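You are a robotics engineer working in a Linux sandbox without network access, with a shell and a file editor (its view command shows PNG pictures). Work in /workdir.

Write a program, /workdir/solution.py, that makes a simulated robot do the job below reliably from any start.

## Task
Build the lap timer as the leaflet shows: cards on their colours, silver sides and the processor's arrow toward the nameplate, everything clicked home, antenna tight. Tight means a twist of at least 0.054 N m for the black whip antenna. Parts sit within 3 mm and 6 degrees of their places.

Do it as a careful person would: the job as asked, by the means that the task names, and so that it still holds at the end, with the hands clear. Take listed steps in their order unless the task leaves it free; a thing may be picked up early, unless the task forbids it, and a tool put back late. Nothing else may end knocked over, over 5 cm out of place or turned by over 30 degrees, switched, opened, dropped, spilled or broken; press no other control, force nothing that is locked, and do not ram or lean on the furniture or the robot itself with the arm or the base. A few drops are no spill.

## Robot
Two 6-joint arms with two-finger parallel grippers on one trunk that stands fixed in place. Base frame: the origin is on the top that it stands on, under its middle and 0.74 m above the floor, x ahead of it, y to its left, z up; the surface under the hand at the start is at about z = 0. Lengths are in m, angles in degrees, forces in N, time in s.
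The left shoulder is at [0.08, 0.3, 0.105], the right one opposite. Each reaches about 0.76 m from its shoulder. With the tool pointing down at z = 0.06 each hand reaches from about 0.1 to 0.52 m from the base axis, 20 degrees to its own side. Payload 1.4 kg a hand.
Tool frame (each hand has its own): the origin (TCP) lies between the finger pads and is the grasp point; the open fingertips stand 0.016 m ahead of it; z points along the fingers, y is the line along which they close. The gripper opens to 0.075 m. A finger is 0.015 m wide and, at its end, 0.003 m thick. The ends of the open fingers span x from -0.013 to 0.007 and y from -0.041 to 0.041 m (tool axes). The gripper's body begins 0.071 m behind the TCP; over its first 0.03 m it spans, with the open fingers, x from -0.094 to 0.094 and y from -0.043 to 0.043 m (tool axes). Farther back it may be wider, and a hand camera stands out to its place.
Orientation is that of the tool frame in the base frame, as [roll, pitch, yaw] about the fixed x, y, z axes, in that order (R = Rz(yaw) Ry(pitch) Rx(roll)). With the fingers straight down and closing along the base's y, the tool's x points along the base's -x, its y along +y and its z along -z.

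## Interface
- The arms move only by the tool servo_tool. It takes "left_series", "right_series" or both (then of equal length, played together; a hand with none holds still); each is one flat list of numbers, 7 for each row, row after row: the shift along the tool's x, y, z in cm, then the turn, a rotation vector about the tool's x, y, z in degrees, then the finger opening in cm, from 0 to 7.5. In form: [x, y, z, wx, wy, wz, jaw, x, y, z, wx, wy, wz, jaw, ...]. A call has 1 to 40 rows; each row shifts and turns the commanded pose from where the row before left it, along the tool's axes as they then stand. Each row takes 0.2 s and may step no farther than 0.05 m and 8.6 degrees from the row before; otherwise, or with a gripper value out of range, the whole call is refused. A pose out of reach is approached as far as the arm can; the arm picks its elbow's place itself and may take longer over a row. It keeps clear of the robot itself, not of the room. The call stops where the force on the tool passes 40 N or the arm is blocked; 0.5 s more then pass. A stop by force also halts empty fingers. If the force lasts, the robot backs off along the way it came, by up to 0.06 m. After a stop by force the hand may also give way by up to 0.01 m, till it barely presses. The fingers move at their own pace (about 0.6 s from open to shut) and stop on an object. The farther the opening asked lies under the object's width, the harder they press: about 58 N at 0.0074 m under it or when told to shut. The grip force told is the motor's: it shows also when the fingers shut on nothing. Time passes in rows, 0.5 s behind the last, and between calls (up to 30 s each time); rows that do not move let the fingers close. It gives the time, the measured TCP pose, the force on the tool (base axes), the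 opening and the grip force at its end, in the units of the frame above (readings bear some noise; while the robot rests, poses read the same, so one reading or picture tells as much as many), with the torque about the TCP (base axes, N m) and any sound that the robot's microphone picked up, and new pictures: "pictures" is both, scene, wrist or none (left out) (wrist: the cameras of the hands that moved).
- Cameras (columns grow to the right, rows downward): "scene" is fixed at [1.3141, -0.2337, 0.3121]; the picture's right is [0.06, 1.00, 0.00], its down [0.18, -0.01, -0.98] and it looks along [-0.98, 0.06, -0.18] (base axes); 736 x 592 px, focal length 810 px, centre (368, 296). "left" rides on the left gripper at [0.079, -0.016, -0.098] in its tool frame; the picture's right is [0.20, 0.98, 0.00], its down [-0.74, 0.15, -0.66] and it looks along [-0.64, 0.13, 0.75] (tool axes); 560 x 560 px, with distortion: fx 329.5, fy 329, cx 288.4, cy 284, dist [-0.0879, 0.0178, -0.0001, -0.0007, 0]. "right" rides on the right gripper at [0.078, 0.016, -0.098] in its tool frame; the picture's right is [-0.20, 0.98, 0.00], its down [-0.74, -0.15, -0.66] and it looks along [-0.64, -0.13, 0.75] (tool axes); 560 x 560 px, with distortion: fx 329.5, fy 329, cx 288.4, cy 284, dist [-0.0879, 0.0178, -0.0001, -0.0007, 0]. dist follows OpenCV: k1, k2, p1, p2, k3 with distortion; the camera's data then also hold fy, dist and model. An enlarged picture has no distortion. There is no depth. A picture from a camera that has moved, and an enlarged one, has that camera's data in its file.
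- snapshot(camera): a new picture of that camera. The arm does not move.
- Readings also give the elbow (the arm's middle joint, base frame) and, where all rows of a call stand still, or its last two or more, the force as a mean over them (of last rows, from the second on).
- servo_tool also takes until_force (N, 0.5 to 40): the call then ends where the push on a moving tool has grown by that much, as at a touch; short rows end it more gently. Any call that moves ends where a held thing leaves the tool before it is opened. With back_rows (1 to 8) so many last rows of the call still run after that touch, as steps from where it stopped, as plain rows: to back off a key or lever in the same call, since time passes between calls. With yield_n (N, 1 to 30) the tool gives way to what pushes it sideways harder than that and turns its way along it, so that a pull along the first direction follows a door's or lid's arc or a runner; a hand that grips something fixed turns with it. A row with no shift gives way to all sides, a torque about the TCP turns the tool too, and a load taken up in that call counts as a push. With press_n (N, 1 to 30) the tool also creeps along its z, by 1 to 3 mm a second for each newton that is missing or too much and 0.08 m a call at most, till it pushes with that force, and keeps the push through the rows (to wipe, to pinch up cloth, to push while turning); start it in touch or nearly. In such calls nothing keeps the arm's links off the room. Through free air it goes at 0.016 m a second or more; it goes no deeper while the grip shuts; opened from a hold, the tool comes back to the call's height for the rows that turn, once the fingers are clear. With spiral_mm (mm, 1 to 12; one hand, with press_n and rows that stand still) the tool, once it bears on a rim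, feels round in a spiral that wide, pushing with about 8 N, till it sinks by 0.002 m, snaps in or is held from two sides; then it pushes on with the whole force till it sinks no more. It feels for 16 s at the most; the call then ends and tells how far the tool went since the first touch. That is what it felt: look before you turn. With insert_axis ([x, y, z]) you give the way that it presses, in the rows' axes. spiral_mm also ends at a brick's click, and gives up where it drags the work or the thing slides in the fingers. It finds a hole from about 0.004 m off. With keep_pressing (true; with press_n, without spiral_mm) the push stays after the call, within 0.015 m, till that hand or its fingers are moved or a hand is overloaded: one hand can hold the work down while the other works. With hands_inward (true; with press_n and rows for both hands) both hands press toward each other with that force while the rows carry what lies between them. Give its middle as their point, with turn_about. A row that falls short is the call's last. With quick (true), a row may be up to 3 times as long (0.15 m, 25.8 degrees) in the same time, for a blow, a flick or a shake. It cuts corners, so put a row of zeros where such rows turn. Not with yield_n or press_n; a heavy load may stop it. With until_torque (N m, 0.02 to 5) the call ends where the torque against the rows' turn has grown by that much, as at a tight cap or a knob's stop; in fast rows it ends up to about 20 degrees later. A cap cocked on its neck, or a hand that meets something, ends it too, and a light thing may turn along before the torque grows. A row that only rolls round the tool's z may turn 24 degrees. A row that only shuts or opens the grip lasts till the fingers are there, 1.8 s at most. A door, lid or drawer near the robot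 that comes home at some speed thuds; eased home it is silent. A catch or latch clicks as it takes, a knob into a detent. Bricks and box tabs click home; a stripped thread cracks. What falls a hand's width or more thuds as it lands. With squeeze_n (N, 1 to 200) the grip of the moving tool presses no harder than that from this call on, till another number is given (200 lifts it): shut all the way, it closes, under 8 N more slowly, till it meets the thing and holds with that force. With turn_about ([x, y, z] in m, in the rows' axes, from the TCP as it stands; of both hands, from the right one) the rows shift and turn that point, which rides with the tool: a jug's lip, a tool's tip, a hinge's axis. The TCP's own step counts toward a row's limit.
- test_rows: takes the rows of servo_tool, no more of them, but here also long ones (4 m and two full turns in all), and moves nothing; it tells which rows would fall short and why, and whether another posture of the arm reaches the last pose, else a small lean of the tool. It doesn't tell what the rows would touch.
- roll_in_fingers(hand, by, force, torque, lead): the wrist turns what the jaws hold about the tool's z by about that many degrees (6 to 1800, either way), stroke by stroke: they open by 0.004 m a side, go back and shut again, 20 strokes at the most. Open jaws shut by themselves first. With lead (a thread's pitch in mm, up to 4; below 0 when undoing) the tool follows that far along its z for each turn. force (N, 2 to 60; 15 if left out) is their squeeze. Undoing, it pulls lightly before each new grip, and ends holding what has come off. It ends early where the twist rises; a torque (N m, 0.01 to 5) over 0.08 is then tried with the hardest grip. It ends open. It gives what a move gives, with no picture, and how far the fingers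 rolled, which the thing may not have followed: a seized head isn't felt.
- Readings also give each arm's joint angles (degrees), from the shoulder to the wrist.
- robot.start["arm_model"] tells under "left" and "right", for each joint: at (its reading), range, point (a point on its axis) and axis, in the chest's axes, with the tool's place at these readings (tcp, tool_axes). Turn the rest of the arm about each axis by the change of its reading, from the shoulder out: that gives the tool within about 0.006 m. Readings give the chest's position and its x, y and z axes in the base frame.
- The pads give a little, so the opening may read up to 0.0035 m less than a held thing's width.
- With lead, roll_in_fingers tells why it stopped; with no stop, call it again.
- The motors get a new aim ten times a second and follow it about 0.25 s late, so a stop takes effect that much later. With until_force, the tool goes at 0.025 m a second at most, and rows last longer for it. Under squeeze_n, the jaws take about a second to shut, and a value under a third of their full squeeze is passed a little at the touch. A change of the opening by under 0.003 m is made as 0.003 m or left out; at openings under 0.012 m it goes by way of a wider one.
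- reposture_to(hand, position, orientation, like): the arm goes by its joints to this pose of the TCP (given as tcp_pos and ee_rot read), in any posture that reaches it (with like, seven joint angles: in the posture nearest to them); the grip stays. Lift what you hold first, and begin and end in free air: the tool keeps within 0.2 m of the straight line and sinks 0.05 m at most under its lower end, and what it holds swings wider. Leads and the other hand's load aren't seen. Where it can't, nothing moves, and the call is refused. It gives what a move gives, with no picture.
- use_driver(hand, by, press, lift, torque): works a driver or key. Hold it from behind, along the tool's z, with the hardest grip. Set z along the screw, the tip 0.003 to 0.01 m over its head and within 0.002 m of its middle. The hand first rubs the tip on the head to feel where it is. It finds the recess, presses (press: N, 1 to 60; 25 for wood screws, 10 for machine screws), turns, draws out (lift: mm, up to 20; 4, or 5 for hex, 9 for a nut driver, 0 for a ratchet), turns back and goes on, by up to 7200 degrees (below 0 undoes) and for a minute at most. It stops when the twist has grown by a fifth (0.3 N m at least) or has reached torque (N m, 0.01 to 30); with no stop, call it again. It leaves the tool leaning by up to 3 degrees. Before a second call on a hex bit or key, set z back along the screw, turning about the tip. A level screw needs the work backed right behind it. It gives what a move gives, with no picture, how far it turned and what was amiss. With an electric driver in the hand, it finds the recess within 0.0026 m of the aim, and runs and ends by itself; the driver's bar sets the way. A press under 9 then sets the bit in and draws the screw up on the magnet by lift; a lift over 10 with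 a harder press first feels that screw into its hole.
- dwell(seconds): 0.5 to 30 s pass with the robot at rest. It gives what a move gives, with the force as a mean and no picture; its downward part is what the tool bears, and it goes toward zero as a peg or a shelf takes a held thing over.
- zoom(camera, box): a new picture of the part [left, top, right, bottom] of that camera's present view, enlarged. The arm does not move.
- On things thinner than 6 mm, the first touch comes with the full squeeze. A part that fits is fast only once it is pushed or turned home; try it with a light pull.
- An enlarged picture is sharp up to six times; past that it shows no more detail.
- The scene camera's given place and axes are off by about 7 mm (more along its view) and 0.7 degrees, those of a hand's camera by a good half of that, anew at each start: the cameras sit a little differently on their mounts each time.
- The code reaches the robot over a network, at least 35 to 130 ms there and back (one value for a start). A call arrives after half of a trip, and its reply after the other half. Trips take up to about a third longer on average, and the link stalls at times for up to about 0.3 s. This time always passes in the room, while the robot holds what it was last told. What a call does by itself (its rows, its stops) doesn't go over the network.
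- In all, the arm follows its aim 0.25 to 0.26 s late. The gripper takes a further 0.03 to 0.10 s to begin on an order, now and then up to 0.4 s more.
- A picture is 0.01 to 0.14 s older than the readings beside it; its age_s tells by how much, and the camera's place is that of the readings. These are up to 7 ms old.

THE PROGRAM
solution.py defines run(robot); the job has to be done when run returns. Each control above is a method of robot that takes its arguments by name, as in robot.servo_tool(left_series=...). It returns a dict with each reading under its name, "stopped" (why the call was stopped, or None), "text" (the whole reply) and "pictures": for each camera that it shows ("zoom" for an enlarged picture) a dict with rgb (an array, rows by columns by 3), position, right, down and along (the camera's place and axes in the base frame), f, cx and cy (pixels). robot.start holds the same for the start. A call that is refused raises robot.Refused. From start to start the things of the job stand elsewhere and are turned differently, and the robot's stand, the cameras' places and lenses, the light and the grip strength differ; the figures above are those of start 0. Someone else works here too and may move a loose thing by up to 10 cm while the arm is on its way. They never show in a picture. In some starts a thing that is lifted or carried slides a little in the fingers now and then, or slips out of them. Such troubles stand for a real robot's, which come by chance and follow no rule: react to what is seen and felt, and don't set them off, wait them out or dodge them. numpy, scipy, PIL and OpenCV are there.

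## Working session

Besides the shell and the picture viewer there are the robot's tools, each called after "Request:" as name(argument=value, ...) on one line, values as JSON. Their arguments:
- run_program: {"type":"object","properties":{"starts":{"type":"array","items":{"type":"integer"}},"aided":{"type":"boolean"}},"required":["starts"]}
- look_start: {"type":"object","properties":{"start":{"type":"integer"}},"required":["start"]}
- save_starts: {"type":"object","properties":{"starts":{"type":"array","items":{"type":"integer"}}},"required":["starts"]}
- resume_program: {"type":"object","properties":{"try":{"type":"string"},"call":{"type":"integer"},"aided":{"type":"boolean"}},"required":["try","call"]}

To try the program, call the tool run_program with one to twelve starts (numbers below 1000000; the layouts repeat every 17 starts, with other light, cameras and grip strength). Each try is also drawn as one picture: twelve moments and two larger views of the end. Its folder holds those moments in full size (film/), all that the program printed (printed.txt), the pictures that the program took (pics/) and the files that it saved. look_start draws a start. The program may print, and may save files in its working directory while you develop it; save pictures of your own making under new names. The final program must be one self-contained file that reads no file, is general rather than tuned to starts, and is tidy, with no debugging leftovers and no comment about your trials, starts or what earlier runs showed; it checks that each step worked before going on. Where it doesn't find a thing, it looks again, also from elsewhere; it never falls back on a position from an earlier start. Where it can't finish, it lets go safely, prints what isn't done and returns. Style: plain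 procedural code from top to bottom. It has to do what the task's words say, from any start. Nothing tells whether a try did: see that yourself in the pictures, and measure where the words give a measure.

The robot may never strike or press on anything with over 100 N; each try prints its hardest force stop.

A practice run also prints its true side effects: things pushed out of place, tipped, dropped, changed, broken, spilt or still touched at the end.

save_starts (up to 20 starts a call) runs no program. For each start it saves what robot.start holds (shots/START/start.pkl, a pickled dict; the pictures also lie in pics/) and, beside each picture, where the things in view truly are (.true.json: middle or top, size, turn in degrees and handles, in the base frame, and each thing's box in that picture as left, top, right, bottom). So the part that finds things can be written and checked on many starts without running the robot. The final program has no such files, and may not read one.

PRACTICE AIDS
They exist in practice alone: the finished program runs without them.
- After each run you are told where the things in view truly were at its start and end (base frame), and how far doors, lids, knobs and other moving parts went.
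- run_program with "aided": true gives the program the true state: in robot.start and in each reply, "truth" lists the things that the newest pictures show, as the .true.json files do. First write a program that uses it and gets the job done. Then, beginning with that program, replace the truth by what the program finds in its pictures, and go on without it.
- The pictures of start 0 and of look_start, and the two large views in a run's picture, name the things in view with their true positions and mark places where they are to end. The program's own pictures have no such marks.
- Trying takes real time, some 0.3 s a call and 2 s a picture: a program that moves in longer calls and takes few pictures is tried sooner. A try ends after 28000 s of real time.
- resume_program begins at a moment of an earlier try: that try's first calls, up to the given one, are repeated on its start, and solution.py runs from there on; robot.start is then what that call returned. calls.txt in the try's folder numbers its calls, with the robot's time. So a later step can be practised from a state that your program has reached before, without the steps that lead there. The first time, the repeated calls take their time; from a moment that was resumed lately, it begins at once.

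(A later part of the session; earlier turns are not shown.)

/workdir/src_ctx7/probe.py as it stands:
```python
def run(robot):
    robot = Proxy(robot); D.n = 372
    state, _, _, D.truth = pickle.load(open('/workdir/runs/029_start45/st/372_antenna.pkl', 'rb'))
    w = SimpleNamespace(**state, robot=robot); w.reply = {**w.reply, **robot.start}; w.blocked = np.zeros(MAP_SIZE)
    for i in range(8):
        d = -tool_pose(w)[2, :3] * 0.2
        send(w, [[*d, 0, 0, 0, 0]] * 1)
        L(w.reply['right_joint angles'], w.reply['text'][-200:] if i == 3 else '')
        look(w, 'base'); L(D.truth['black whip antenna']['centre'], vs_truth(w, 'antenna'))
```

```bash
cd /workdir/src; cat dbg.py; cat probe.py; cat t_plan.py; cat ed.py; cat ../lg.sh
```

```text
# ======================================================================== debugging tail
import pickle, time, os, sys, traceback, builtins
np.set_printoptions(precision=1, suppress=True, linewidth=220)
D = SimpleNamespace(n=0, depth=0, log=open('log.txt', 'w', buffering=1), view=None, fits=[], w=None, truth={}, names=None, k=0, sub=0)
os.makedirs('st', exist_ok=True)
TN = {'base': 'timer base', 'card stand': 'receiver stand', 'parts stand': 'small parts stand', 'leaflet': 'leaflet',
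      'processor': 'purple processor board', 'cover': 'clear cover', 'log stick': 'orange log stick', 'antenna': 'black whip antenna',
      **{c + ' card': c + ' receiver card' for c in SLOTS}}
def L(*a):
    builtins.print('  ' * D.depth + ' '.join(map(str, a)), file=D.log)
def print(*a):
    L('PRINT', *a); builtins.print(f'[{D.n}]', *a)
def tw(T):
    return twist(T) * (1000, 1000, 1000, 1, 1, 1)
def pp(T):
    return f"({T[0,3]*1000:.0f},{T[1,3]*1000:.0f},{T[2,3]*1000:.0f} h{heading(T):.0f} s{slant(T):.0f})"
class Proxy:
    def __init__(s, r):
        s.r, s.start, s.Refused = r, r.start, r.Refused
    def __getattr__(s, name):
        def call(**k):
            D.n += 1; D.sub = 0
            try:
                r = getattr(s.r, name)(**k)
            except s.Refused as e:
                L(f'#{D.n} {name} REFUSED {e}'); raise
            if 'truth' in r:
                t = r['truth']
                D.truth.update(t if isinstance(t, dict) else {x['name']: x for x in t})
            if name == 'servo_tool':
                rows = np.array(k['right_series']).reshape(-1, 7)
                o = {a: b for a, b in k.items() if a != 'right_series'}
                L(f"#{D.n} t{r['time_s']:.0f} {len(rows)}r {rows[:,:6].sum(0)*(10,10,10,1,1,1)} j{rows[-1,6]*10:.0f} {o or ''} -> {pp(read_pose(r))} g{r['right_finger_gap']*1000:.1f} F{np.array(r['right_contact_force'])} Mz{r['right_wrist_torque'][2]:.2f} sl{slack(read_pose(r)):.0f}",
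                  r.get('heard') or '', r['stopped'] or '')
            return r
        return call
def traced(name, show=lambda *a, **k: '', top=False):
    f = globals()[name]
    def g(w, *a, **k):
        D.w = w
        if top and D.depth == 0 and D.names:
            pickle.dump((snapshot(w), D.names, D.truth), open(f's{D.n}.pkl', 'wb'))
        L(f'>{name}', show(w, *a, **k), f'@{D.n}' if top else ''); D.depth += 1; t0 = time.process_time()
        try:
            return f(w, *a, **k)
        except Exception as e:
            if not isinstance(e, (RuntimeError, LookupError)) or isinstance(e, (KeyError, IndexError)):
                L(traceback.format_exc())
            raise
        finally:
            D.depth -= 1
            if name.startswith('plan') and time.process_time() - t0 > 2: L(f'  cpu {time.process_time() - t0:.1f}')
    globals()[name] = g
_fit = fit
def fit(view, T, solids, others, expected, leeway):
    r = _fit(view, T, solids, others, expected, leeway)
    D.fits.append((view, T, solids, others, expected, leeway, *r))
    return r
def overlay(tag):
    if not D.fits: return
    view, T, solids, others, expected, lee, seen, q = max(D.fits, key=lambda f: f[-1])
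    im = np.clip(view.rgb, 0, 255).astype(np.uint8)[..., ::-1].copy()
    for P, col in ((expected, (255, 128, 0)), (seen, (0, 0, 255))):
        e = outline(view, P, solids, others, 7)
        if P is seen and len(e.points):
            off, sh = edge_offsets(view, e, 3); ok = sh & (np.abs(off) < 1.5)
        for i, p in enumerate(e.pixels):
            cv2.circle(im, tuple((p * 16).astype(int)), 14, (0, 255, 0) if P is seen and ok[i] else col, -1, cv2.LINE_AA, 4)
    cv2.putText(im, f'{D.n} {tag} {q:.2f}', (4, 18), 0, 0.6, (255, 0, 255), 2)
    D.sub += 1
    cv2.imwrite(f"v{D.n:04d}_{tag.replace(' ', '')}{D.sub if D.sub > 1 else ''}.jpg", im, [1, 85])
def raw(view):
    return dict(rgb=np.clip(view.rgb, 0, 255).astype(np.uint8), f=view.f, centre=view.centre, reading=view.reading, camera=view.camera)
def vs_truth(w, name):
    t = D.truth.get(TN[name])
    if not t: return ''
    T = pose_of(w, name); ref = 'base' if name != 'base' and 'base' in w.carrier and w.carrier[name] in ('base', 'hand') else None
    pts = corners(SHAPES[name]); c = apply(T, (pts.min(0) + pts.max(0))[None] / 2)[0]
    if ref and TN[ref] in D.truth:
        b = D.truth[TN[ref]]; B = shift(*b['centre'][:2]) @ spin(Z, b['yaw'])
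        tc = apply(inv(B), np.array([t['centre']]))[0]; c = apply(inv(pose_of(w, ref)), c[None])[0]
        return f"| inbase est {c*1000} true {tc*1000} yaw {heading(inv(pose_of(w, ref)) @ T):.1f}/{(t['yaw']-b['yaw']+180)%360-180:.1f} tilt {slant(T):.1f}/{t['tilt']}"
    return f"| err {(c - t['centre'])*1000} yaw {(heading(T)-t['yaw']+180)%360-180:.1f} tilt {slant(T):.1f}/{t['tilt']}"
_measure = measure
def snapshot(w):
    state = {x: y for x, y in vars(w).items() if x != 'robot'}
    state['reply'] = {x: y for x, y in state['reply'].items() if x not in ('pictures', 'truth', 'text')}
    state['lens'] = {**w.lens, 'rgb': np.zeros((560, 1, 1), np.uint8)}; state['blocked'] = w.blocked.astype(bool)
    return state
def measure(w, view, name, doubt):
    D.fits = []; before = inv(tool_pose(w)) @ pose_of(w, name); drift = w.drift
    pickle.dump(({**snapshot(w), 'blocked': None, 'lane': []}, name, doubt, D.truth), open(f"st/{D.n}_{name}.pkl", 'wb'))
    ok = _measure(w, view, name, doubt)
    L(f"#{D.n} look {name} d{doubt*1000:.0f} dr{drift:.2f} q", *(f'{f[-1]:.2f}' for f in D.fits), 'OK' if ok else 'FAIL',
      tw(inv(before) @ inv(tool_pose(w)) @ pose_of(w, name)), vs_truth(w, name))
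    overlay(name)
    return ok
_find = find
def find(w, name, overview):
    D.fits = []; pickle.dump(({**snapshot(w), 'blocked': None, 'lane': []}, name, None, D.truth), open(f"st/{D.n}_f{name}.pkl", 'wb'))
    ok = _find(w, name, overview)
    if D.fits:
        L(f"#{D.n} find {name} q", *(f'{f[-1]:.2f}' for f in D.fits), f'FOUND {pp(pose_of(w, name))} {vs_truth(w, name)}' if ok else '')
        overlay('f' + name)
    return ok
_calibrate = calibrate
def calibrate(w):
    D.fits = []; m = w.mount; _calibrate(w); overlay('cal'); L('calibrate', [round(float(max(f[-1] for f in D.fits[i:i + 7])), 2) for i in range(0, len(D.fits), 7)], tw(w.mount @ inv(m)))
_plan_move = plan_move
def plan_move(w, name, to_base):
    r = _plan_move(w, name, to_base)
    L(f'grasp {r[0][:3,3]*1000} lean {lean_of(r[0]):.0f} z{r[0][:3,2]*10} w{r[1]*1000:.0f} -> {r[2]} {pp(r[3])}')
    return r
_plan_slide = plan_slide
def plan_slide(w, names):
    r = _plan_slide(w, names); L('slide', len(r), pp(r[0]), pp(r[-1])); return r
_survey = survey
def survey(w):
    _survey(w)
    L('error', tw(w.error), 'blocked', w.blocked.sum())
    cv2.imwrite('map.png', np.dstack([w.blocked * 255, (room_map(surroundings(w), np.zeros(MAP_SIZE)) < 0) * 255, 0 * w.blocked]).astype(np.uint8)[::-1, ::-1])
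_install = install
def install(w, names):
    D.names = list(names)
    if STOP and STOP(w, names): raise LookupError('debug stop')
    return _install(w, names)
for n_ in ('search', 'move_part', 'bring_base', 'screw_home', 'confirm'):
    traced(n_, lambda w, *a: a if a and isinstance(a[0], str) else '', True)
for n_ in ('survey', 'pull_cover', 'slide_base', 'back_off', 'withdraw', 'let_go', 'plan_slide'):
    traced(n_)
for n_ in ('grip', 'close_in', 'lift', 'put', 'plan_move', 'press_home'):
    traced(n_, lambda w, *a: a[0])
traced('travel', lambda w, T: pp(T))
STOP, RESUME = None, None
_run = run
def run(robot):
    robot = Proxy(robot); t0 = time.process_time()
    if not RESUME:
        _run(robot)
    else:
        state, remaining, D.truth = pickle.load(open(f'/workdir/runs/{RESUME[0]}/s{RESUME[1]}.pkl', 'rb'))
        w = SimpleNamespace(**state, robot=robot); D.n = RESUME[1]; w.reply = {**w.reply, **robot.start}
        try:
            while remaining and install(w, remaining):
                print(f'The {remaining.pop(0)} is home.')
        except LookupError as e:
            print(e)
        withdraw(w)
    builtins.print(f'calls {D.n} cpu {time.process_time() - t0:.0f}')
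def run(robot):
    robot = Proxy(robot)
    g = robot.start['right_finger_gap']
    D.n, name = (277, 'processor') if g > 0.02 else (412, 'cover')
    state, _, _, D.truth = pickle.load(open(f'/workdir/runs/032_start52/st/{D.n}_{name}.pkl', 'rb'))
    w = SimpleNamespace(**state, robot=robot); w.reply = {**w.reply, **robot.start, 'stopped': None}; w.blocked = np.zeros(MAP_SIZE)
    try: press_home(w, name)
    except RuntimeError as e: print(e)
    builtins.print(open('log.txt').read())
"""kinematic mock: whole flow with perfect sight. usage: t_plan.py v|q layout..."""
import pickle,sys,time,json,glob,numpy as np,traceback
import main as m
from types import SimpleNamespace as NS
from scipy.spatial.transform import Rotation
np.set_printoptions(precision=1,suppress=True,linewidth=200)
NAMES={'base':'timer base','card stand':'receiver stand','parts stand':'small parts stand','leaflet':'leaflet','processor':'purple processor board','cover':'clear cover'}
def pp(T): return f"({T[0,3]*1000:.0f},{T[1,3]*1000:.0f},{T[2,3]*1000:.0f} h{m.heading(T):.0f} s{m.slant(T):.0f} r{m.polar(T)[0]*1000:.0f})"
O={k:getattr(m,k) for k in dir(m) if callable(getattr(m,k))}
import os
DROP=int(os.environ.get('DROP',0)); SEED=DROP
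def world(n):
    w,t=pickle.load(open(f'/workdir/pics/w{n}.pkl','rb'))
    w.error=w.usual_error=np.eye(4); w.lost=set(); w.reading=m.read_pose(w.reply); w.clicked=False; w.ease=0.55; w.troubles=0; w.fast=set()
    for k,v in NAMES.items():
        old=w.local.get(k); pts=m.corners(m.SHAPES[k]); c=(pts.min(0)+pts.max(0))/2
        T=m.spin(2,t[v]['yaw'])
        if t[v]['tilt']>2 and old is not None and n!=5: T=m.frame((0,0,0),old[:3,:3])
        T=m.shift(*t[v]['centre'][:2]-m.apply(T,c[None])[0,:2],-m.apply(T,pts)[:,2].min())@T
        w.carrier[k]='table'; w.local[k]=T
    return w
def test(n,verbose):
    w=world(n); S=NS(cmd=m.read_pose(w.reply),width=0,strokes=0,calls=0,rows=0,pics=0,worst=(1,''),ctx='',minslack=(99,''))
    class Refused(Exception): pass
    def servo_tool(right_series,**o):
        rows=np.array(right_series).reshape(-1,7); S.calls+=1; S.rows+=len(rows)
        for r in rows:
            assert np.linalg.norm(r[:3])<=5 and np.linalg.norm(r[3:6])<=(24 if abs(r[3])+abs(r[4])+np.linalg.norm(r[:3])<1e-3 else 8.6),r
            S.cmd=S.cmd@m.untwist(r[:6]*(.01,.01,.01,1,1,1))
            sl=m.slack(S.cmd)
            if sl<S.minslack[0]: S.minslack=(round(float(sl),1),S.ctx)
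        T=m.tool_at(np.clip(m.joints(S.cmd),m.LOWEST,m.HIGHEST)); S.cmd=T
        S.strokes+='until_torque' in o
        return {**w.reply,'right_tcp_pos':T[:3,3],'right_ee_rot':Rotation.from_matrix(T[:3,:3]).as_euler('xyz',degrees=True),'right_finger_gap':max(rows[-1,6]/100,S.width if rows[-1,6]==0 else 0),
           'heard':'snap' if o.get('press_n',0)>9 else '','stopped':'torque' if 'until_torque' in o and S.strokes>3 else None}
    w.robot=NS(servo_tool=servo_tool,Refused=Refused)
    def look(w,name,doubt=0,focus=None):
        S.pics+=1
        if name=='antenna' and w.carrier[name]=='base': w.local[name]=m.PARTS[name].seats[0]
        return True
    m.search=lambda w:w.lost.clear(); m.look=look; m.picture=lambda *a:None; m.measure=lambda *a:True
    def close_in(w,name,grasp,width,focus=None): S.width=width; return O['close_in'](w,name,grasp,width,focus)
    def let_go(w): S.width=0; return O['let_go'](w)
    m.close_in=close_in; m.let_go=let_go
    ev=[]
    def E(s):
        ev.append(s)
        if verbose: print('   ',s)
    def put(w,name,host,seat):
        S.ctx='put '+name; g=np.linalg.inv(w.local[name])
        E(f"put {name} lean{np.degrees(np.arcsin(g[2,0])):.0f}/{m.lean_of(g):.0f} w{w.width*1000:.0f} {host}"+(pp(seat) if host=='table' else '')); return O['put'](w,name,host,seat)
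    def grip(w,name,grasp,*a):
        S.ctx='grip '+name
        if verbose: E(f"grip {name} {grasp[:3,3]*1000} lean{m.lean_of(m.pose_of(w,name)@grasp):.0f} at {pp(m.pose_of(w,name))}")
        return O['grip'](w,name,grasp,*a)
    def slide_base(w,path):
        O['slide_base'](w,path); E(f"slide {len(path)} {pp(path[0])}->{pp(m.pose_of(w,'base'))} goal {pp(path[-1])}")
    def pull_cover(w):
        S.ctx='pull'; O['pull_cover'](w); E('pull '+pp(m.pose_of(w,'cover')))
    m.put=put; m.grip=grip; m.slide_base=slide_base; m.pull_cover=pull_cover; m.print=lambda *a:E('!!'+' '.join(map(str,a)))
    t0=time.time(); rem=list(m.PARTS)
    try:
        rng=np.random.default_rng(n+100*SEED); left=[]
        while rem:
            name=rem[0]
            if DROP and name!='red card':
                p=m.PARTS[name]; src=m.pose_of(w,name)[:2,3]; dst=m.pose_of(w,'base')[:2,3]
                rm=m.room_map(m.surroundings(w,name),w.blocked)
                while True:
                    xy=src+(dst-src)*rng.uniform()+rng.normal(size=2)*0.04
                    k=rng.integers(len(p.lies)) if name in ('processor','cover') or rng.uniform()<0.15 else rng.integers(len(p.rests))
                    T=m.grounded(name,m.shift(*xy)@m.spin(2,rng.uniform(0,360))@p.lies[k])
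                    if m.room(rm,T,name)>0.006 and m.polar(T)[0]<0.6: break
                m.assign(w,name,'table',T); E(f'\n   DROP {name} {pp(T)} lie{k}')
            if not m.install(w,rem):
                left.append(name); w.carrier[name],w.local[name]='base',m.PARTS[name].seats[0]; w.width=S.width=0; w.lost=set()
            rem.pop(0)
        rem=left
        m.withdraw(w)
    except Exception: traceback.print_exc()
    print(n,'left',rem,'%.0fs'%(time.time()-t0),'calls',S.calls,'rows',S.rows,'pics',S.pics,'slack',S.minslack)
    if not verbose: print('    '+'; '.join(e for e in ev if not (e.startswith('put') and e.endswith('base') and int(e.split('/')[1].split()[0])<=8 and (' w8 ' in e or 'card' not in e))))
if __name__=='__main__':
    for i in map(int,sys.argv[2:]): test(i,sys.argv[1]=='v')
def sub(f,*pairs):
    s=open('/workdir/src/'+f).read()
    for a,b in zip(pairs[::2],pairs[1::2]):
        assert s.count(a)==1,(f,a,s.count(a))
        s=s.replace(a,b)
    open('/workdir/src/'+f,'w').write(s)
#!/bin/bash
# lg.sh run from to [pattern-to-drop]
awk -v a=$2 -v b=$3 '{ if (match($0,/#[0-9]+/)) n=substr($0,RSTART+1,RLENGTH-1)+0; if (n>=a && n<=b) print }' /workdir/runs/$1/log.txt | grep -v settled | grep -vE "${4:-zzzz}" | sed -E 's/^ +//; s/ +/ /g; s/\[ /[/g; s/-0\.( |\])/0\1/g; s/\.( |\])/\1/g; s/, .insert_axis.: [^}]*//' | cut -c1-190
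```

```bash
cd /workdir; ./build.sh dbg.py; cd src; time OMP_NUM_THREADS=1 python3 t_plan.py q 0 1 2 3 4 5 6 7 8 9 10 11 12 13 15 16 2>&1 | tail -40
```

```text
1674 /workdir/solution.py
0 left [] 7s calls 249 rows 1331 pics 89 slack (3.8, 'grip base')
    slide 16 (485,-108,0 h91 s0 r466)->(345,-308,0 h31 s0 r285) goal (345,-308,0 h31 s0 r285); put yellow card lean-15/15 w8 base; put cover lean-45/45 w13 table(508,-113,0 h171 s0 r485); put cover lean-15/15 w13 base
1 left [] 5s calls 258 rows 1590 pics 98 slack (3.1, 'grip processor')
    slide 10 (567,-139,0 h69 s0 r532)->(407,-299,0 h84 s0 r347) goal (407,-299,0 h84 s0 r347); put processor lean-23/23 w36 base; pull (767,-158,0 h-23 s0 r721); pull (726,-167,0 h-23 s0 r679); pull (684,-175,0 h-23 s0 r637); put cover lean-53/53 w13 table(509,-99,0 h-7 s0 r493); put cover lean-15/15 w13 base
2 left [] 5s calls 264 rows 1622 pics 95 slack (3.6, 'grip base')
    slide 20 (556,-188,0 h-95 s0 r508)->(396,-208,0 h100 s0 r348) goal (396,-208,0 h100 s0 r348); pull (732,-14,0 h-179 s0 r730); pull (694,-31,0 h-179 s0 r688); put cover lean-60/60 w13 table(559,-118,0 h-89 s0 r532); put cover lean-23/23 w55 base
3 left [] 27s calls 221 rows 1271 pics 83 slack (6.0, 'put antenna')
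    slide 4 (277,-200,0 h-179 s0 r239)->(317,-180,0 h166 s0 r284) goal (317,-180,0 h166 s0 r284); put log stick lean-22/22 w9 base; put antenna lean-52/52 w10 base
4 left [] 6s calls 256 rows 1577 pics 95 slack (4.6, 'grip cover')
    slide 14 (552,-232,0 h-110 s0 r497)->(372,-312,0 h-170 s0 r312) goal (372,-312,0 h-170 s0 r312); put red card lean-7/7 w28 base; put blue card lean-8/8 w28 base; put yellow card lean-8/8 w28 base; put green card lean-8/8 w28 base; put processor lean-15/15 w30 base; pull (733,-138,0 h-49 s0 r692); pull (692,-148,0 h-49 s0 r650); put cover lean-52/52 w55 table(542,-145,0 h-0 s0 r506); put cover lean-23/23 w13 base
5 left [] 9s calls 255 rows 1357 pics 92 slack (3.5, 'put antenna')
    slide 17 (475,-76,0 h76 s0 r472)->(335,-296,0 h16 s0 r275) goal (335,-296,0 h16 s0 r275); put yellow card lean-7/7 w28 base; pull (701,-62,0 h-135 s0 r684); put cover lean-60/60 w13 table(495,-65,0 h174 s0 r494); put cover lean-15/15 w13 base
6 left [] 5s calls 261 rows 1525 pics 98 slack (3.1, 'grip base')
    slide 11 (451,-111,0 h-47 s0 r434)->(371,-251,0 h-92 s0 r315) goal (371,-251,0 h-92 s0 r315); put processor lean-23/23 w36 base; pull (722,36,0 h175 s0 r742); pull (684,17,0 h175 s0 r700); pull (647,-2,0 h175 s0 r658); put cover lean-60/60 w13 table(458,-31,0 h161 s0 r480); put cover lean-15/15 w13 base
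7 left [] 5s calls 256 rows 1432 pics 89 slack (4.5, 'put antenna')
    put cover lean-15/15 w13 table(206,100,0 h-79 s0 r425); slide 22 (745,-85,0 h45 s0 r718)->(365,-325,0 h45 s0 r306) goal (365,-325,0 h45 s0 r306); put processor lean-15/15 w30 base
8 left [] 12s calls 274 rows 1450 pics 95 slack (4.1, 'put antenna')
    put processor lean0/0 w30 table(258,115,0 h82 s0 r460); !!red card: no way to move the cover; !!red card: no way to move the cover; put cover lean-30/30 w55 table(258,226,0 h151 s0 r562); slide 22 (494,46,0 h-5 s0 r555)->(354,-294,0 h40 s0 r294) goal (354,-294,0 h40 s0 r294); put yellow card lean-7/7 w28 base; put processor lean-15/15 w30 base; put cover lean-30/30 w55 base
9 left [] 7s calls 265 rows 1627 pics 98 slack (4.1, 'grip cover')
    slide 18 (506,-45,0 h180 s0 r514)->(406,-265,0 h90 s0 r348) goal (406,-265,0 h90 s0 r348); put processor lean-15/15 w36 base; pull (730,1,0 h-99 s0 r734); pull (691,-16,0 h-99 s0 r692); pull (653,-34,0 h-99 s0 r650); put cover lean-60/60 w55 table(436,-14,0 h-81 s0 r472); put cover lean-15/15 w13 base
10 left [] 13s calls 283 rows 1634 pics 95 slack (5.2, 'grip log stick')
    put processor lean-8/8 w30 table(251,-36,0 h-81 s0 r326); slide 28 (467,31,0 h10 s0 r525)->(367,-249,0 h-140 s0 r311) goal (367,-249,0 h-140 s0 r311); put red card lean-8/8 w28 base; put blue card lean-7/7 w28 base; put yellow card lean-7/7 w28 base; put green card lean-7/7 w28 base; put processor lean-15/15 w30 base; put cover lean-60/60 w55 table(537,-69,0 h-78 s0 r530); put cover lean-23/23 w55 base
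11 left [] 2s calls 204 rows 1089 pics 79 slack (6.5, 'put antenna')
    put log stick lean-23/23 w9 base; put antenna lean-45/45 w10 base
12 left [] 4s calls 254 rows 1575 pics 95 slack (3.4, 'grip antenna')
    slide 10 (539,-25,0 h88 s0 r552)->(379,-205,0 h88 s0 r333) goal (379,-205,0 h88 s0 r333); put processor lean-15/15 w30 base; pull (719,-110,0 h63 s0 r686); pull (678,-121,0 h63 s0 r644); put cover lean-60/60 w55 table(463,31,0 h-173 s0 r521); put cover lean-23/23 w13 base
13 left [] 7s calls 273 rows 1359 pics 93 slack (3.2, 'put antenna')
    slide 29 (457,16,0 h-174 s0 r507)->(457,-4,0 h51 s0 r495) goal (237,-104,0 h6 s0 r264); slide 18 (457,-4,0 h51 s0 r495)->(237,-104,0 h6 s0 r264) goal (237,-104,0 h6 s0 r264); put processor lean-15/15 w30 base; put cover lean-53/53 w55 table(556,-261,0 h23 s0 r498); put cover lean-15/15 w13 base
15 left [] 6s calls 270 rows 1457 pics 101 slack (4.1, 'grip base')
    slide 9 (499,-143,0 h45 s0 r466)->(359,-303,0 h45 s0 r299) goal (359,-303,0 h45 s0 r299); put processor lean-45/45 w36 table(455,-124,0 h40 s0 r433); pull (700,-66,0 h164 s0 r681); pull (660,-81,0 h164 s0 r639); put cover lean-53/53 w13 table(498,-106,0 h164 s0 r479); put cover lean-15/15 w13 base
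16 left [] 5s calls 255 rows 1427 pics 95 slack (3.5, 'put antenna')
    slide 12 (518,-217,0 h7 s0 r465)->(338,-297,0 h37 s0 r278) goal (338,-297,0 h37 s0 r278); pull (723,-82,0 h-104 s0 r698); pull (683,-95,0 h-104 s0 r656); put cover lean-60/60 w55 table(509,-99,0 h-7 s0 r493); put cover lean-15/15 w13 base
real	2m5.787s
user	2m1.592s
sys	0m3.713s
```

Request:
run_program(starts=[60,61,62,64,66,69,75,76,77,78,81,83], aided=true)

```text
start 60: the program ran to its end; ended at 780 s after 592 calls; force stops 0; side effects: none; picture: runs/034_start60/film.png
truly, at the start (base frame, m): timer base middle [0.506, -0.045, 0.015], turned 180.0 degrees; red receiver card middle [0.211, -0.153, 0.025], turned 18.0 degrees; blue receiver card middle [0.306, -0.122, 0.025], turned 18.0 degrees; green receiver card middle [0.258, -0.137, 0.025], turned 18.0 degrees; yellow receiver card middle [0.163, -0.169, 0.025], turned 18.0 degrees; purple processor board middle [0.365, 0.079, 0.01], turned 0.0 degrees; clear cover middle [0.768, 0.018, 0.035], turned -99.0 degrees; orange log stick middle [0.181, 0.017, 0.03], turned -6.0 degrees; black whip antenna middle [0.118, 0.023, 0.059], turned 84.0 degrees; receiver stand middle [0.235, -0.145, 0.007], turned 18.0 degrees; leaflet middle [0.549, 0.289, 0.133], turned 6.0 degrees; small parts stand middle [0.186, 0.016, 0.009], turned -6.0 degrees
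truly, at the end (base frame, m): timer base middle [0.361, -0.248, 0.015], turned 53.0 degrees; red receiver card middle [0.304, -0.293, 0.042], turned 53.0 degrees; blue receiver card middle [0.331, -0.256, 0.042], turned 53.0 degrees; green receiver card middle [0.334, -0.315, 0.042], turned 53.0 degrees; yellow receiver card middle [0.361, -0.279, 0.042], turned 53.0 degrees; purple processor board middle [0.376, -0.227, 0.034], turned 53.0 degrees; clear cover middle [0.347, -0.267, 0.051], turned -127.0 degrees; orange log stick middle [0.43, -0.199, 0.04], turned 53.0 degrees; black whip antenna middle [0.39, -0.169, 0.072], turned -67.0 degrees; leaflet middle [0.549, 0.289, 0.133], turned 6.0 degrees; receiver stand middle [0.234, -0.147, 0.007], turned 19.0 degrees; small parts stand middle [0.186, 0.016, 0.009], turned -6.0 degrees
truly, parts that move: electric screwdriver chuck turns from 0 (shut) to 360 (open) degrees: -0 at the start, -0 to -0 on the way, -0 at the end
[142] The red card is home.
[179] The blue card is home.
[214] The yellow card is home.
[250] The green card is home.
[289] The processor is home.
[407] The cover is home.
[455] The log stick is home.
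[589] The antenna is home.
[592] The lap timer is built.
calls 592 cpu 95

start 61: the program ran to its end; ended at 721 s after 579 calls; force stops 0; side effects: none; picture: runs/034_start61/film.png
truly, at the start (base frame, m): timer base middle [0.467, 0.031, 0.015], turned 10.0 degrees; red receiver card middle [0.301, -0.133, 0.025], turned 30.0 degrees; blue receiver card middle [0.388, -0.083, 0.025], turned 30.0 degrees; green receiver card middle [0.344, -0.108, 0.025], turned 30.0 degrees; yellow receiver card middle [0.258, -0.158, 0.025], turned 30.0 degrees; purple processor board middle [0.482, -0.122, 0.01], turned -83.0 degrees; clear cover middle [0.695, -0.113, 0.035], turned -50.0 degrees; orange log stick middle [0.203, 0.082, 0.03], turned 36.0 degrees; black whip antenna middle [0.152, 0.045, 0.059], turned 126.0 degrees; receiver stand middle [0.323, -0.12, 0.007], turned 30.0 degrees; leaflet middle [0.586, 0.27, 0.133], turned 11.0 degrees; small parts stand middle [0.207, 0.085, 0.009], turned 36.0 degrees
truly, at the end (base frame, m): timer base middle [0.349, -0.257, 0.015], turned 42.0 degrees; red receiver card middle [0.284, -0.289, 0.042], turned 41.0 degrees; blue receiver card middle [0.319, -0.258, 0.042], turned 42.0 degrees; green receiver card middle [0.309, -0.317, 0.042], turned 42.0 degrees; yellow receiver card middle [0.344, -0.287, 0.042], turned 41.0 degrees; purple processor board middle [0.368, -0.24, 0.034], turned 42.0 degrees; clear cover middle [0.332, -0.272, 0.051], turned -138.0 degrees; orange log stick middle [0.427, -0.223, 0.04], turned 41.0 degrees; black whip antenna middle [0.394, -0.185, 0.072], turned 132.0 degrees; leaflet middle [0.586, 0.27, 0.133], turned 11.0 degrees; small parts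 stand middle [0.207, 0.085, 0.009], turned 36.0 degrees; receiver stand middle [0.322, -0.12, 0.007], turned 30.0 degrees
truly, parts that move: electric screwdriver chuck turns from 0 (shut) to 360 (open) degrees: -0 at the start, -0 to -0 on the way, -0 at the end
[56] red card: the processor is not where it was
[195] The red card is home.
[230] The blue card is home.
[270] The yellow card is home.
[312] The green card is home.
[356] The processor is home.
[422] The cover is home.
[465] The log stick is home.
[576] The antenna is home.
[579] The lap timer is built.
calls 579 cpu 94

start 62: the program ran to its end; ended at 587 s after 466 calls; force stops 0; side effects: none; picture: runs/034_start62/film.png
truly, at the start (base frame, m): timer base middle [0.288, -0.185, 0.015], turned -114.0 degrees; red receiver card middle [0.103, 0.069, 0.025], turned -82.0 degrees; blue receiver card middle [0.116, -0.03, 0.025], turned -82.0 degrees; green receiver card middle [0.109, 0.02, 0.025], turned -82.0 degrees; yellow receiver card middle [0.096, 0.119, 0.025], turned -82.0 degrees; purple processor board middle [0.291, -0.017, 0.01], turned -161.0 degrees; clear cover middle [0.181, -0.527, 0.035], turned -53.0 degrees; orange log stick middle [0.35, 0.126, 0.03], turned -84.0 degrees; black whip antenna middle [0.343, 0.189, 0.059], turned 6.0 degrees; leaflet middle [0.546, -0.197, 0.133], turned -83.0 degrees; small parts stand middle [0.35, 0.121, 0.009], turned -84.0 degrees; receiver stand middle [0.106, 0.045, 0.007], turned -82.0 degrees; wire reel middle [0.63, -0.62, 0.013], turned -10.0 degrees
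truly, at the end (base frame, m): timer base middle [0.288, -0.186, 0.015], turned -115.0 degrees; red receiver card middle [0.335, -0.131, 0.042], turned -115.0 degrees; blue receiver card middle [0.315, -0.172, 0.042], turned -115.0 degrees; green receiver card middle [0.3, -0.114, 0.042], turned -115.0 degrees; yellow receiver card middle [0.281, -0.156, 0.042], turned -115.0 degrees; purple processor board middle [0.277, -0.21, 0.034], turned -114.0 degrees; clear cover middle [0.298, -0.165, 0.051], turned 65.0 degrees; orange log stick middle [0.23, -0.249, 0.04], turned -115.0 degrees; black whip antenna middle [0.275, -0.27, 0.072], turned -23.0 degrees; small parts stand middle [0.35, 0.121, 0.009], turned -84.0 degrees; leaflet middle [0.546, -0.197, 0.133], turned -83.0 degrees; receiver stand middle [0.106, 0.044, 0.007], turned -82.0 degrees
[104] The red card is home.
[144] The blue card is home.
[180] The yellow card is home.
[219] The green card is home.
[256] The processor is home.
[298] The cover is home.
[346] The log stick is home.
[463] The antenna is home.
[466] The lap timer is built.
calls 466 cpu 83

start 64: the program ran to its end; ended at 634 s after 602 calls; force stops 0; side effects: none; picture: runs/034_start64/film.png
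truly, at the start (base frame, m): timer base middle [0.457, 0.016, 0.015], turned -174.0 degrees; red receiver card middle [0.327, -0.203, 0.025], turned 17.0 degrees; blue receiver card middle [0.422, -0.173, 0.025], turned 17.0 degrees; green receiver card middle [0.375, -0.188, 0.025], turned 17.0 degrees; yellow receiver card middle [0.279, -0.218, 0.025], turned 17.0 degrees; purple processor board middle [0.25, 0.12, 0.01], turned -89.0 degrees; clear cover middle [0.658, -0.132, 0.035], turned 73.0 degrees; orange log stick middle [0.209, 0.024, 0.03], turned 1.0 degrees; black whip antenna middle [0.146, 0.023, 0.059], turned 91.0 degrees; receiver stand middle [0.351, -0.196, 0.007], turned 17.0 degrees; hex driver middle [0.076, 0.53, 0.009], turned -179.0 degrees; hex driver middle [0.076, 0.57, 0.009], turned 180.0 degrees; hex driver middle [0.076, 0.61, 0.009], turned 180.0 degrees; leaflet middle [0.574, 0.224, 0.133], turned -8.0 degrees; small parts stand middle [0.214, 0.024, 0.009], turned 1.0 degrees
truly, at the end (base frame, m): timer base middle [0.446, -0.184, 0.04], turned 20.0 degrees; red receiver card middle [0.382, -0.188, 0.086], turned 19.0 degrees; blue receiver card middle [0.428, -0.2, 0.008], turned -163.0 degrees; yellow receiver card middle [0.277, -0.219, 0.025], turned 17.0 degrees; purple processor board middle [0.25, 0.12, 0.01], turned -89.0 degrees; clear cover middle [0.658, -0.132, 0.035], turned 73.0 degrees; orange log stick middle [0.209, 0.024, 0.03], turned 1.0 degrees; black whip antenna middle [0.146, 0.023, 0.059], turned 91.0 degrees; hex driver middle [0.076, 0.53, 0.009], turned -179.0 degrees; receiver stand middle [0.348, -0.197, 0.006], turned 17.0 degrees; hex driver middle [0.076, 0.57, 0.009], turned 180.0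 degrees; hex driver middle [0.076, 0.61, 0.009], turned 180.0 degrees; leaflet middle [0.574, 0.224, 0.133], turned -8.0 degrees; small parts stand middle [0.214, 0.024, 0.009], turned 1.0 degrees
truly, parts that move: electric screwdriver chuck turns from 0 (shut) to 360 (open) degrees: -0 at the start, -0 to -0 on the way, -0 at the end
[114] red card: the red card has missed the mouth of its socket
[143] red card: the red card is not where it was
[265] The red card is home.
[310] blue card: cannot line the blue card up
[338] blue card: cannot line the blue card up
[362] blue card: the blue card has not gone in
[391] blue card: cannot line the blue card up
[418] blue card: the blue card has not clicked
[461] blue card: the blue card is not where it was
[485] blue card: the fingers have not closed on the blue card as they should
[497] blue card: the blue card is not where it was
[521] blue card: the fingers have not closed on the blue card as they should
[532] blue card: the fingers have not closed on the blue card as they should
[541] blue card: the blue card is not where it was
[574] blue card: the base is not where it was
[586] while withdrawing: the card stand is not where it was
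[595] while withdrawing: the card stand is not where it was
[602] Not done: blue card, yellow card, green card, processor, cover, log stick, antenna
calls 602 cpu 95

start 66: the program ran to its end; ended at 701 s after 547 calls; force stops 0; side effects: none; picture: runs/034_start66/film.png
truly, at the start (base frame, m): timer base middle [0.499, -0.143, 0.015], turned 45.0 degrees; red receiver card middle [0.214, -0.163, 0.025], turned 8.0 degrees; blue receiver card middle [0.313, -0.149, 0.025], turned 8.0 degrees; green receiver card middle [0.264, -0.156, 0.025], turned 8.0 degrees; yellow receiver card middle [0.165, -0.17, 0.025], turned 8.0 degrees; purple processor board middle [0.59, 0.015, 0.01], turned 3.0 degrees; clear cover middle [0.739, -0.052, 0.035], turned 164.0 degrees; orange log stick middle [0.266, -0.033, 0.03], turned -6.0 degrees; black whip antenna middle [0.203, -0.027, 0.059], turned 84.0 degrees; leaflet middle [0.554, 0.173, 0.133], turned 1.0 degrees; receiver stand middle [0.239, -0.16, 0.007], turned 8.0 degrees; small parts stand middle [0.271, -0.034, 0.009], turned -6.0 degrees
truly, at the end (base frame, m): timer base middle [0.336, -0.272, 0.015], turned 45.0 degrees; red receiver card middle [0.274, -0.307, 0.042], turned 44.0 degrees; blue receiver card middle [0.306, -0.275, 0.042], turned 45.0 degrees; green receiver card middle [0.3, -0.334, 0.042], turned 45.0 degrees; yellow receiver card middle [0.333, -0.302, 0.042], turned 45.0 degrees; purple processor board middle [0.355, -0.253, 0.034], turned 45.0 degrees; clear cover middle [0.32, -0.288, 0.051], turned -135.0 degrees; orange log stick middle [0.412, -0.233, 0.04], turned 45.0 degrees; black whip antenna middle [0.377, -0.197, 0.072], turned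 139.0 degrees; leaflet middle [0.554, 0.173, 0.133], turned 1.0 degrees; receiver stand middle [0.237, -0.16, 0.007], turned 8.0 degrees; small parts stand middle [0.27, -0.035, 0.009], turned -6.0 degrees
[54] red card: the base is not where it was
[125] The red card is home.
[161] The blue card is home.
[196] The yellow card is home.
[234] The green card is home.
[248] processor: the fingers have not closed on the processor as they should
[319] The processor is home.
[394] The cover is home.
[435] The log stick is home.
[544] The antenna is home.
[547] The lap timer is built.
calls 547 cpu 75

start 69: the program ran to its end; ended at 716 s after 535 calls; force stops 0; side effects: none; picture: runs/034_start69/film.png
truly, at the start (base frame, m): timer base middle [0.567, -0.139, 0.015], turned 69.0 degrees; red receiver card middle [0.216, -0.172, 0.025], turned 11.0 degrees; blue receiver card middle [0.314, -0.154, 0.025], turned 11.0 degrees; green receiver card middle [0.265, -0.163, 0.025], turned 11.0 degrees; yellow receiver card middle [0.167, -0.181, 0.025], turned 11.0 degrees; purple processor board middle [0.355, -0.043, 0.014], turned -40.0 degrees; clear cover middle [0.808, -0.15, 0.035], turned -23.0 degrees; orange log stick middle [0.26, 0.0, 0.03], turned -1.0 degrees; black whip antenna middle [0.197, 0.001, 0.059], turned 89.0 degrees; leaflet middle [0.51, 0.166, 0.133], turned 1.0 degrees; receiver stand middle [0.24, -0.167, 0.007], turned 11.0 degrees; small parts stand middle [0.265, 0.0, 0.009], turned -1.0 degrees
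truly, at the end (base frame, m): timer base middle [0.383, -0.298, 0.015], turned 70.0 degrees; red receiver card middle [0.341, -0.357, 0.042], turned 69.0 degrees; blue receiver card middle [0.357, -0.314, 0.042], turned 69.0 degrees; green receiver card middle [0.377, -0.37, 0.042], turned 70.0 degrees; yellow receiver card middle [0.392, -0.328, 0.042], turned 70.0 degrees; purple processor board middle [0.392, -0.274, 0.034], turned 69.0 degrees; clear cover middle [0.375, -0.32, 0.051], turned 70.0 degrees; orange log stick middle [0.435, -0.231, 0.04], turned 70.0 degrees; black whip antenna middle [0.389, -0.214, 0.072], turned 160.0 degrees; leaflet middle [0.51, 0.166, 0.133], turned 1.0 degrees; receiver stand middle [0.238, -0.167, 0.007], turned 11.0 degrees; small parts stand middle [0.265, 0.0, 0.009], turned -1.0 degrees
[115] The red card is home.
[157] The blue card is home.
[195] The yellow card is home.
[233] The green card is home.
[275] The processor is home.
[367] The cover is home.
[405] The log stick is home.
[532] The antenna is home.
[535] The lap timer is built.
calls 535 cpu 82

start 75: the program ran to its end; ended at 689 s after 518 calls; force stops 0; side effects: none; picture: runs/034_start75/film.png
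truly, at the start (base frame, m): timer base middle [0.745, -0.085, 0.015], turned 45.0 degrees; red receiver card middle [0.271, -0.148, 0.025], turned -14.0 degrees; blue receiver card middle [0.368, -0.172, 0.025], turned -14.0 degrees; green receiver card middle [0.319, -0.16, 0.025], turned -14.0 degrees; yellow receiver card middle [0.222, -0.136, 0.025], turned -14.0 degrees; purple processor board middle [0.114, 0.076, 0.01], turned 76.0 degrees; clear cover middle [0.496, -0.211, 0.035], turned -129.0 degrees; orange log stick middle [0.295, -0.025, 0.03], turned 12.0 degrees; black whip antenna middle [0.233, -0.039, 0.059], turned 102.0 degrees; leaflet middle [0.507, 0.192, 0.133], turned 9.0 degrees; receiver stand middle [0.295, -0.154, 0.007], turned -14.0 degrees; small parts stand middle [0.3, -0.024, 0.009], turned 12.0 degrees
truly, at the end (base frame, m): timer base middle [0.353, -0.305, 0.015], turned 29.0 degrees; red receiver card middle [0.283, -0.322, 0.042], turned 28.0 degrees; blue receiver card middle [0.323, -0.299, 0.042], turned 28.0 degrees; green receiver card middle [0.301, -0.355, 0.042], turned 28.0 degrees; yellow receiver card middle [0.341, -0.333, 0.042], turned 28.0 degrees; purple processor board middle [0.376, -0.292, 0.034], turned 29.0 degrees; clear cover middle [0.333, -0.316, 0.051], turned -152.0 degrees; orange log stick middle [0.437, -0.289, 0.04], turned 29.0 degrees; black whip antenna middle [0.413, -0.245, 0.072], turned 119.0 degrees; leaflet middle [0.509, 0.192, 0.133], turned 9.0 degrees; receiver stand middle [0.295, -0.154, 0.007], turned -14.0 degrees; small parts stand middle [0.299, -0.024, 0.009], turned 12.0 degrees
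[118] red card: there is no free way for the hand
[121] red card: there is no free way for the hand
[160] The red card is home.
[195] The blue card is home.
[236] The yellow card is home.
[280] The green card is home.
[321] The processor is home.
[366] The cover is home.
[411] The log stick is home.
[515] The antenna is home.
[518] The lap timer is built.
calls 518 cpu 70

start 76: the program ran to its end; ended at 713 s after 557 calls; force stops 0; side effects: none; picture: runs/034_start76/film.png
truly, at the start (base frame, m): timer base middle [0.494, 0.046, 0.015], turned -5.0 degrees; red receiver card middle [0.256, -0.198, 0.025], turned 27.0 degrees; blue receiver card middle [0.345, -0.152, 0.025], turned 27.0 degrees; green receiver card middle [0.301, -0.175, 0.025], turned 27.0 degrees; yellow receiver card middle [0.212, -0.222, 0.025], turned 27.0 degrees; purple processor board middle [0.442, -0.124, 0.01], turned 20.0 degrees; clear cover middle [0.534, -0.133, 0.035], turned 83.0 degrees; orange log stick middle [0.252, -0.022, 0.03], turned 4.0 degrees; black whip antenna middle [0.19, -0.026, 0.059], turned 94.0 degrees; receiver stand middle [0.278, -0.187, 0.007], turned 27.0 degrees; hex driver middle [0.126, 0.48, 0.009], turned -179.0 degrees; hex driver middle [0.126, 0.52, 0.009], turned 180.0 degrees; leaflet middle [0.576, 0.24, 0.133], turned 1.0 degrees; small parts stand middle [0.257, -0.021, 0.009], turned 4.0 degrees
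truly, at the end (base frame, m): timer base middle [0.354, -0.31, 0.015], turned 38.0 degrees; red receiver card middle [0.287, -0.338, 0.042], turned 38.0 degrees; blue receiver card middle [0.324, -0.31, 0.042], turned 37.0 degrees; green receiver card middle [0.31, -0.368, 0.042], turned 38.0 degrees; yellow receiver card middle [0.347, -0.34, 0.042], turned 38.0 degrees; purple processor board middle [0.374, -0.295, 0.034], turned 38.0 degrees; clear cover middle [0.336, -0.325, 0.051], turned 38.0 degrees; orange log stick middle [0.432, -0.283, 0.041], turned 39.0 degrees; black whip antenna middle [0.403, -0.242, 0.072], turned 128.0 degrees; hex driver middle [0.126, 0.48, 0.009], turned -179.0 degrees; hex driver middle [0.126, 0.52, 0.009], turned 180.0 degrees; receiver stand middle [0.278, -0.187, 0.007], turned 28.0 degrees; leaflet middle [0.576, 0.24, 0.133], turned 1.0 degrees; small parts stand middle [0.257, -0.021, 0.009], turned 4.0 degrees
truly, parts that move: electric screwdriver chuck turns from 0 (shut) to 360 (open) degrees: -0 at the start, -0 to -0 on the way, -0 at the end
[188] The red card is home.
[225] The blue card is home.
[262] The yellow card is home.
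[303] The green card is home.
[343] The processor is home.
[381] The cover is home.
[433] The log stick is home.
[554] The antenna is home.
[557] The lap timer is built.
calls 557 cpu 80

start 77: the program ran to its end; ended at 801 s after 564 calls; force stops 0; side effects: none; picture: runs/034_start77/film.png
truly, at the start (base frame, m): timer base middle [0.506, -0.045, 0.015], turned 180.0 degrees; red receiver card middle [0.211, -0.153, 0.025], turned 18.0 degrees; blue receiver card middle [0.306, -0.122, 0.025], turned 18.0 degrees; green receiver card middle [0.258, -0.137, 0.025], turned 18.0 degrees; yellow receiver card middle [0.163, -0.169, 0.025], turned 18.0 degrees; purple processor board middle [0.365, 0.079, 0.01], turned 0.0 degrees; clear cover middle [0.768, 0.018, 0.035], turned -99.0 degrees; orange log stick middle [0.181, 0.017, 0.03], turned -6.0 degrees; black whip antenna middle [0.118, 0.023, 0.059], turned 84.0 degrees; receiver stand middle [0.235, -0.145, 0.007], turned 18.0 degrees; leaflet middle [0.549, 0.289, 0.133], turned 6.0 degrees; small parts stand middle [0.186, 0.016, 0.009], turned -6.0 degrees
truly, at the end (base frame, m): timer base middle [0.41, -0.266, 0.015], turned 88.0 degrees; red receiver card middle [0.389, -0.335, 0.042], turned 88.0 degrees; blue receiver card middle [0.391, -0.289, 0.042], turned 88.0 degrees; green receiver card middle [0.427, -0.337, 0.043], turned 88.0 degrees; yellow receiver card middle [0.429, -0.29, 0.042], turned 88.0 degrees; purple processor board middle [0.411, -0.24, 0.034], turned 88.0 degrees; clear cover middle [0.41, -0.289, 0.051], turned -92.0 degrees; orange log stick middle [0.439, -0.186, 0.04], turned 88.0 degrees; black whip antenna middle [0.389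, -0.184, 0.072], turned -92.0 degrees; leaflet middle [0.549, 0.289, 0.133], turned 6.0 degrees; receiver stand middle [0.234, -0.145, 0.007], turned 18.0 degrees; small parts stand middle [0.186, 0.016, 0.009], turned -6.0 degrees
truly, parts that move: electric screwdriver chuck turns from 0 (shut) to 360 (open) degrees: -0 at the start, -0 to -0 on the way, -0 at the end
[124] The red card is home.
[163] The blue card is home.
[202] The yellow card is home.
[241] The green card is home.
[288] The processor is home.
[302] cover: the cover has not come nearer
[404] The cover is home.
[446] The log stick is home.
[561] The antenna is home.
[564] The lap timer is built.
calls 564 cpu 87

start 78: the program ran to its end; ended at 745 s after 614 calls; force stops 0; side effects: none; picture: runs/034_start78/film.png
truly, at the start (base frame, m): timer base middle [0.467, 0.031, 0.015], turned 10.0 degrees; red receiver card middle [0.301, -0.133, 0.025], turned 30.0 degrees; blue receiver card middle [0.388, -0.083, 0.025], turned 30.0 degrees; green receiver card middle [0.344, -0.108, 0.025], turned 30.0 degrees; yellow receiver card middle [0.258, -0.158, 0.025], turned 30.0 degrees; purple processor board middle [0.482, -0.122, 0.01], turned -83.0 degrees; clear cover middle [0.695, -0.113, 0.035], turned -50.0 degrees; orange log stick middle [0.203, 0.082, 0.03], turned 36.0 degrees; black whip antenna middle [0.152, 0.045, 0.059], turned 126.0 degrees; receiver stand middle [0.323, -0.12, 0.007], turned 30.0 degrees; leaflet middle [0.586, 0.27, 0.133], turned 11.0 degrees; small parts stand middle [0.207, 0.085, 0.009], turned 36.0 degrees
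truly, at the end (base frame, m): timer base middle [0.351, -0.273, 0.015], turned 39.0 degrees; red receiver card middle [0.285, -0.302, 0.042], turned 39.0 degrees; blue receiver card middle [0.321, -0.273, 0.042], turned 39.0 degrees; green receiver card middle [0.309, -0.332, 0.042], turned 39.0 degrees; yellow receiver card middle [0.344, -0.303, 0.042], turned 39.0 degrees; purple processor board middle [0.371, -0.257, 0.034], turned 39.0 degrees; clear cover middle [0.333, -0.288, 0.051], turned -141.0 degrees; orange log stick middle [0.431, -0.242, 0.04], turned 39.0 degrees; black whip antenna middle [0.399, -0.203, 0.072], turned 130.0 degrees; leaflet middle [0.586, 0.27, 0.133], turned 11.0 degrees; small parts stand middle [0.207, 0.085, 0.009], turned 36.0 degrees; receiver stand middle [0.322, -0.12, 0.007], turned 30.0 degrees
truly, parts that move: electric screwdriver chuck turns from 0 (shut) to 360 (open) degrees: -0 at the start, -0 to -0 on the way, -0 at the end
[196] The red card is home.
[233] The blue card is home.
[272] The yellow card is home.
[307] The green card is home.
[313] processor: the processor is not where it was
[367] The processor is home.
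[436] The cover is home.
[476] The log stick is home.
[611] The antenna is home.
[614] The lap timer is built.
calls 614 cpu 96

start 81: the program ran to its end; ended at 968 s after 706 calls; force stops 0; side effects: none; picture: runs/034_start81/film.png
truly, at the start (base frame, m): timer base middle [0.457, 0.016, 0.015], turned -174.0 degrees; red receiver card middle [0.327, -0.203, 0.025], turned 17.0 degrees; blue receiver card middle [0.422, -0.173, 0.025], turned 17.0 degrees; green receiver card middle [0.375, -0.188, 0.025], turned 17.0 degrees; yellow receiver card middle [0.279, -0.218, 0.025], turned 17.0 degrees; purple processor board middle [0.25, 0.12, 0.01], turned -89.0 degrees; clear cover middle [0.658, -0.132, 0.035], turned 73.0 degrees; orange log stick middle [0.209, 0.024, 0.03], turned 1.0 degrees; black whip antenna middle [0.146, 0.023, 0.059], turned 91.0 degrees; receiver stand middle [0.351, -0.196, 0.007], turned 17.0 degrees; leaflet middle [0.574, 0.224, 0.133], turned -8.0 degrees; small parts stand middle [0.214, 0.024, 0.009], turned 1.0 degrees
truly, at the end (base frame, m): timer base middle [0.297, -0.107, 0.015], turned -146.0 degrees; red receiver card middle [0.365, -0.083, 0.043], turned -145.0 degrees; blue receiver card middle [0.328, -0.109, 0.042], turned -146.0 degrees; green receiver card middle [0.344, -0.052, 0.042], turned -145.0 degrees; yellow receiver card middle [0.306, -0.077, 0.042], turned -146.0 degrees; purple processor board middle [0.275, -0.121, 0.034], turned -145.0 degrees; clear cover middle [0.316, -0.094, 0.051], turned 34.0 degrees; orange log stick middle [0.215, -0.131, 0.04], turned -145.0 degrees; black whip antenna middle [0.243, -0.172, 0.072], turned -55.0 degrees; receiver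 stand middle [0.348, -0.196, 0.007], turned 17.0 degrees; leaflet middle [0.574, 0.224, 0.133], turned -8.0 degrees; small parts stand middle [0.213, 0.024, 0.009], turned 1.0 degrees
truly, parts that move: electric screwdriver chuck turns from 0 (shut) to 360 (open) degrees: -0 at the start, -0 to -0 on the way, -0 at the end
[145] The red card is home.
[188] The blue card is home.
[230] yellow card: the yellow card has not clicked
[257] yellow card: the yellow card has not clicked
[281] yellow card: the yellow card is not where it was
[393] The yellow card is home.
[435] The green card is home.
[474] The processor is home.
[542] The cover is home.
[581] The log stick is home.
[703] The antenna is home.
[706] The lap timer is built.
calls 706 cpu 132

start 83: the program ran to its end; ended at 699 s after 560 calls; force stops 0; side effects: none; picture: runs/034_start83/film.png
truly, at the start (base frame, m): timer base middle [0.499, -0.143, 0.015], turned 45.0 degrees; red receiver card middle [0.214, -0.163, 0.025], turned 8.0 degrees; blue receiver card middle [0.313, -0.149, 0.025], turned 8.0 degrees; green receiver card middle [0.264, -0.156, 0.025], turned 8.0 degrees; yellow receiver card middle [0.165, -0.17, 0.025], turned 8.0 degrees; purple processor board middle [0.59, 0.015, 0.01], turned 3.0 degrees; clear cover middle [0.739, -0.052, 0.035], turned 164.0 degrees; orange log stick middle [0.266, -0.033, 0.03], turned -6.0 degrees; black whip antenna middle [0.203, -0.027, 0.059], turned 84.0 degrees; leaflet middle [0.554, 0.173, 0.133], turned 1.0 degrees; receiver stand middle [0.239, -0.16, 0.007], turned 8.0 degrees; small parts stand middle [0.271, -0.034, 0.009], turned -6.0 degrees
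truly, at the end (base frame, m): timer base middle [0.339, -0.275, 0.015], turned 46.0 degrees; red receiver card middle [0.277, -0.312, 0.042], turned 46.0 degrees; blue receiver card middle [0.309, -0.279, 0.042], turned 46.0 degrees; green receiver card middle [0.305, -0.339, 0.042], turned 46.0 degrees; yellow receiver card middle [0.336, -0.306, 0.042], turned 46.0 degrees; purple processor board middle [0.357, -0.257, 0.034], turned 46.0 degrees; clear cover middle [0.323, -0.292, 0.051], turned -134.0 degrees; orange log stick middle [0.414, -0.235, 0.04], turned 46.0 degrees; black whip antenna middle [0.378, -0.2, 0.072], turned 136.0 degrees; leaflet middle [0.554, 0.173, 0.133], turned 1.0 degrees; receiver stand middle [0.237, -0.16, 0.007], turned 8.0 degrees; small parts stand middle [0.271, -0.035, 0.009], turned -6.0 degrees
[116] The red card is home.
[151] The blue card is home.
[186] The yellow card is home.
[227] The green card is home.
[300] The processor is home.
[378] The cover is home.
[422] The log stick is home.
[557] The antenna is home.
[560] The lap timer is built.
calls 560 cpu 82
```

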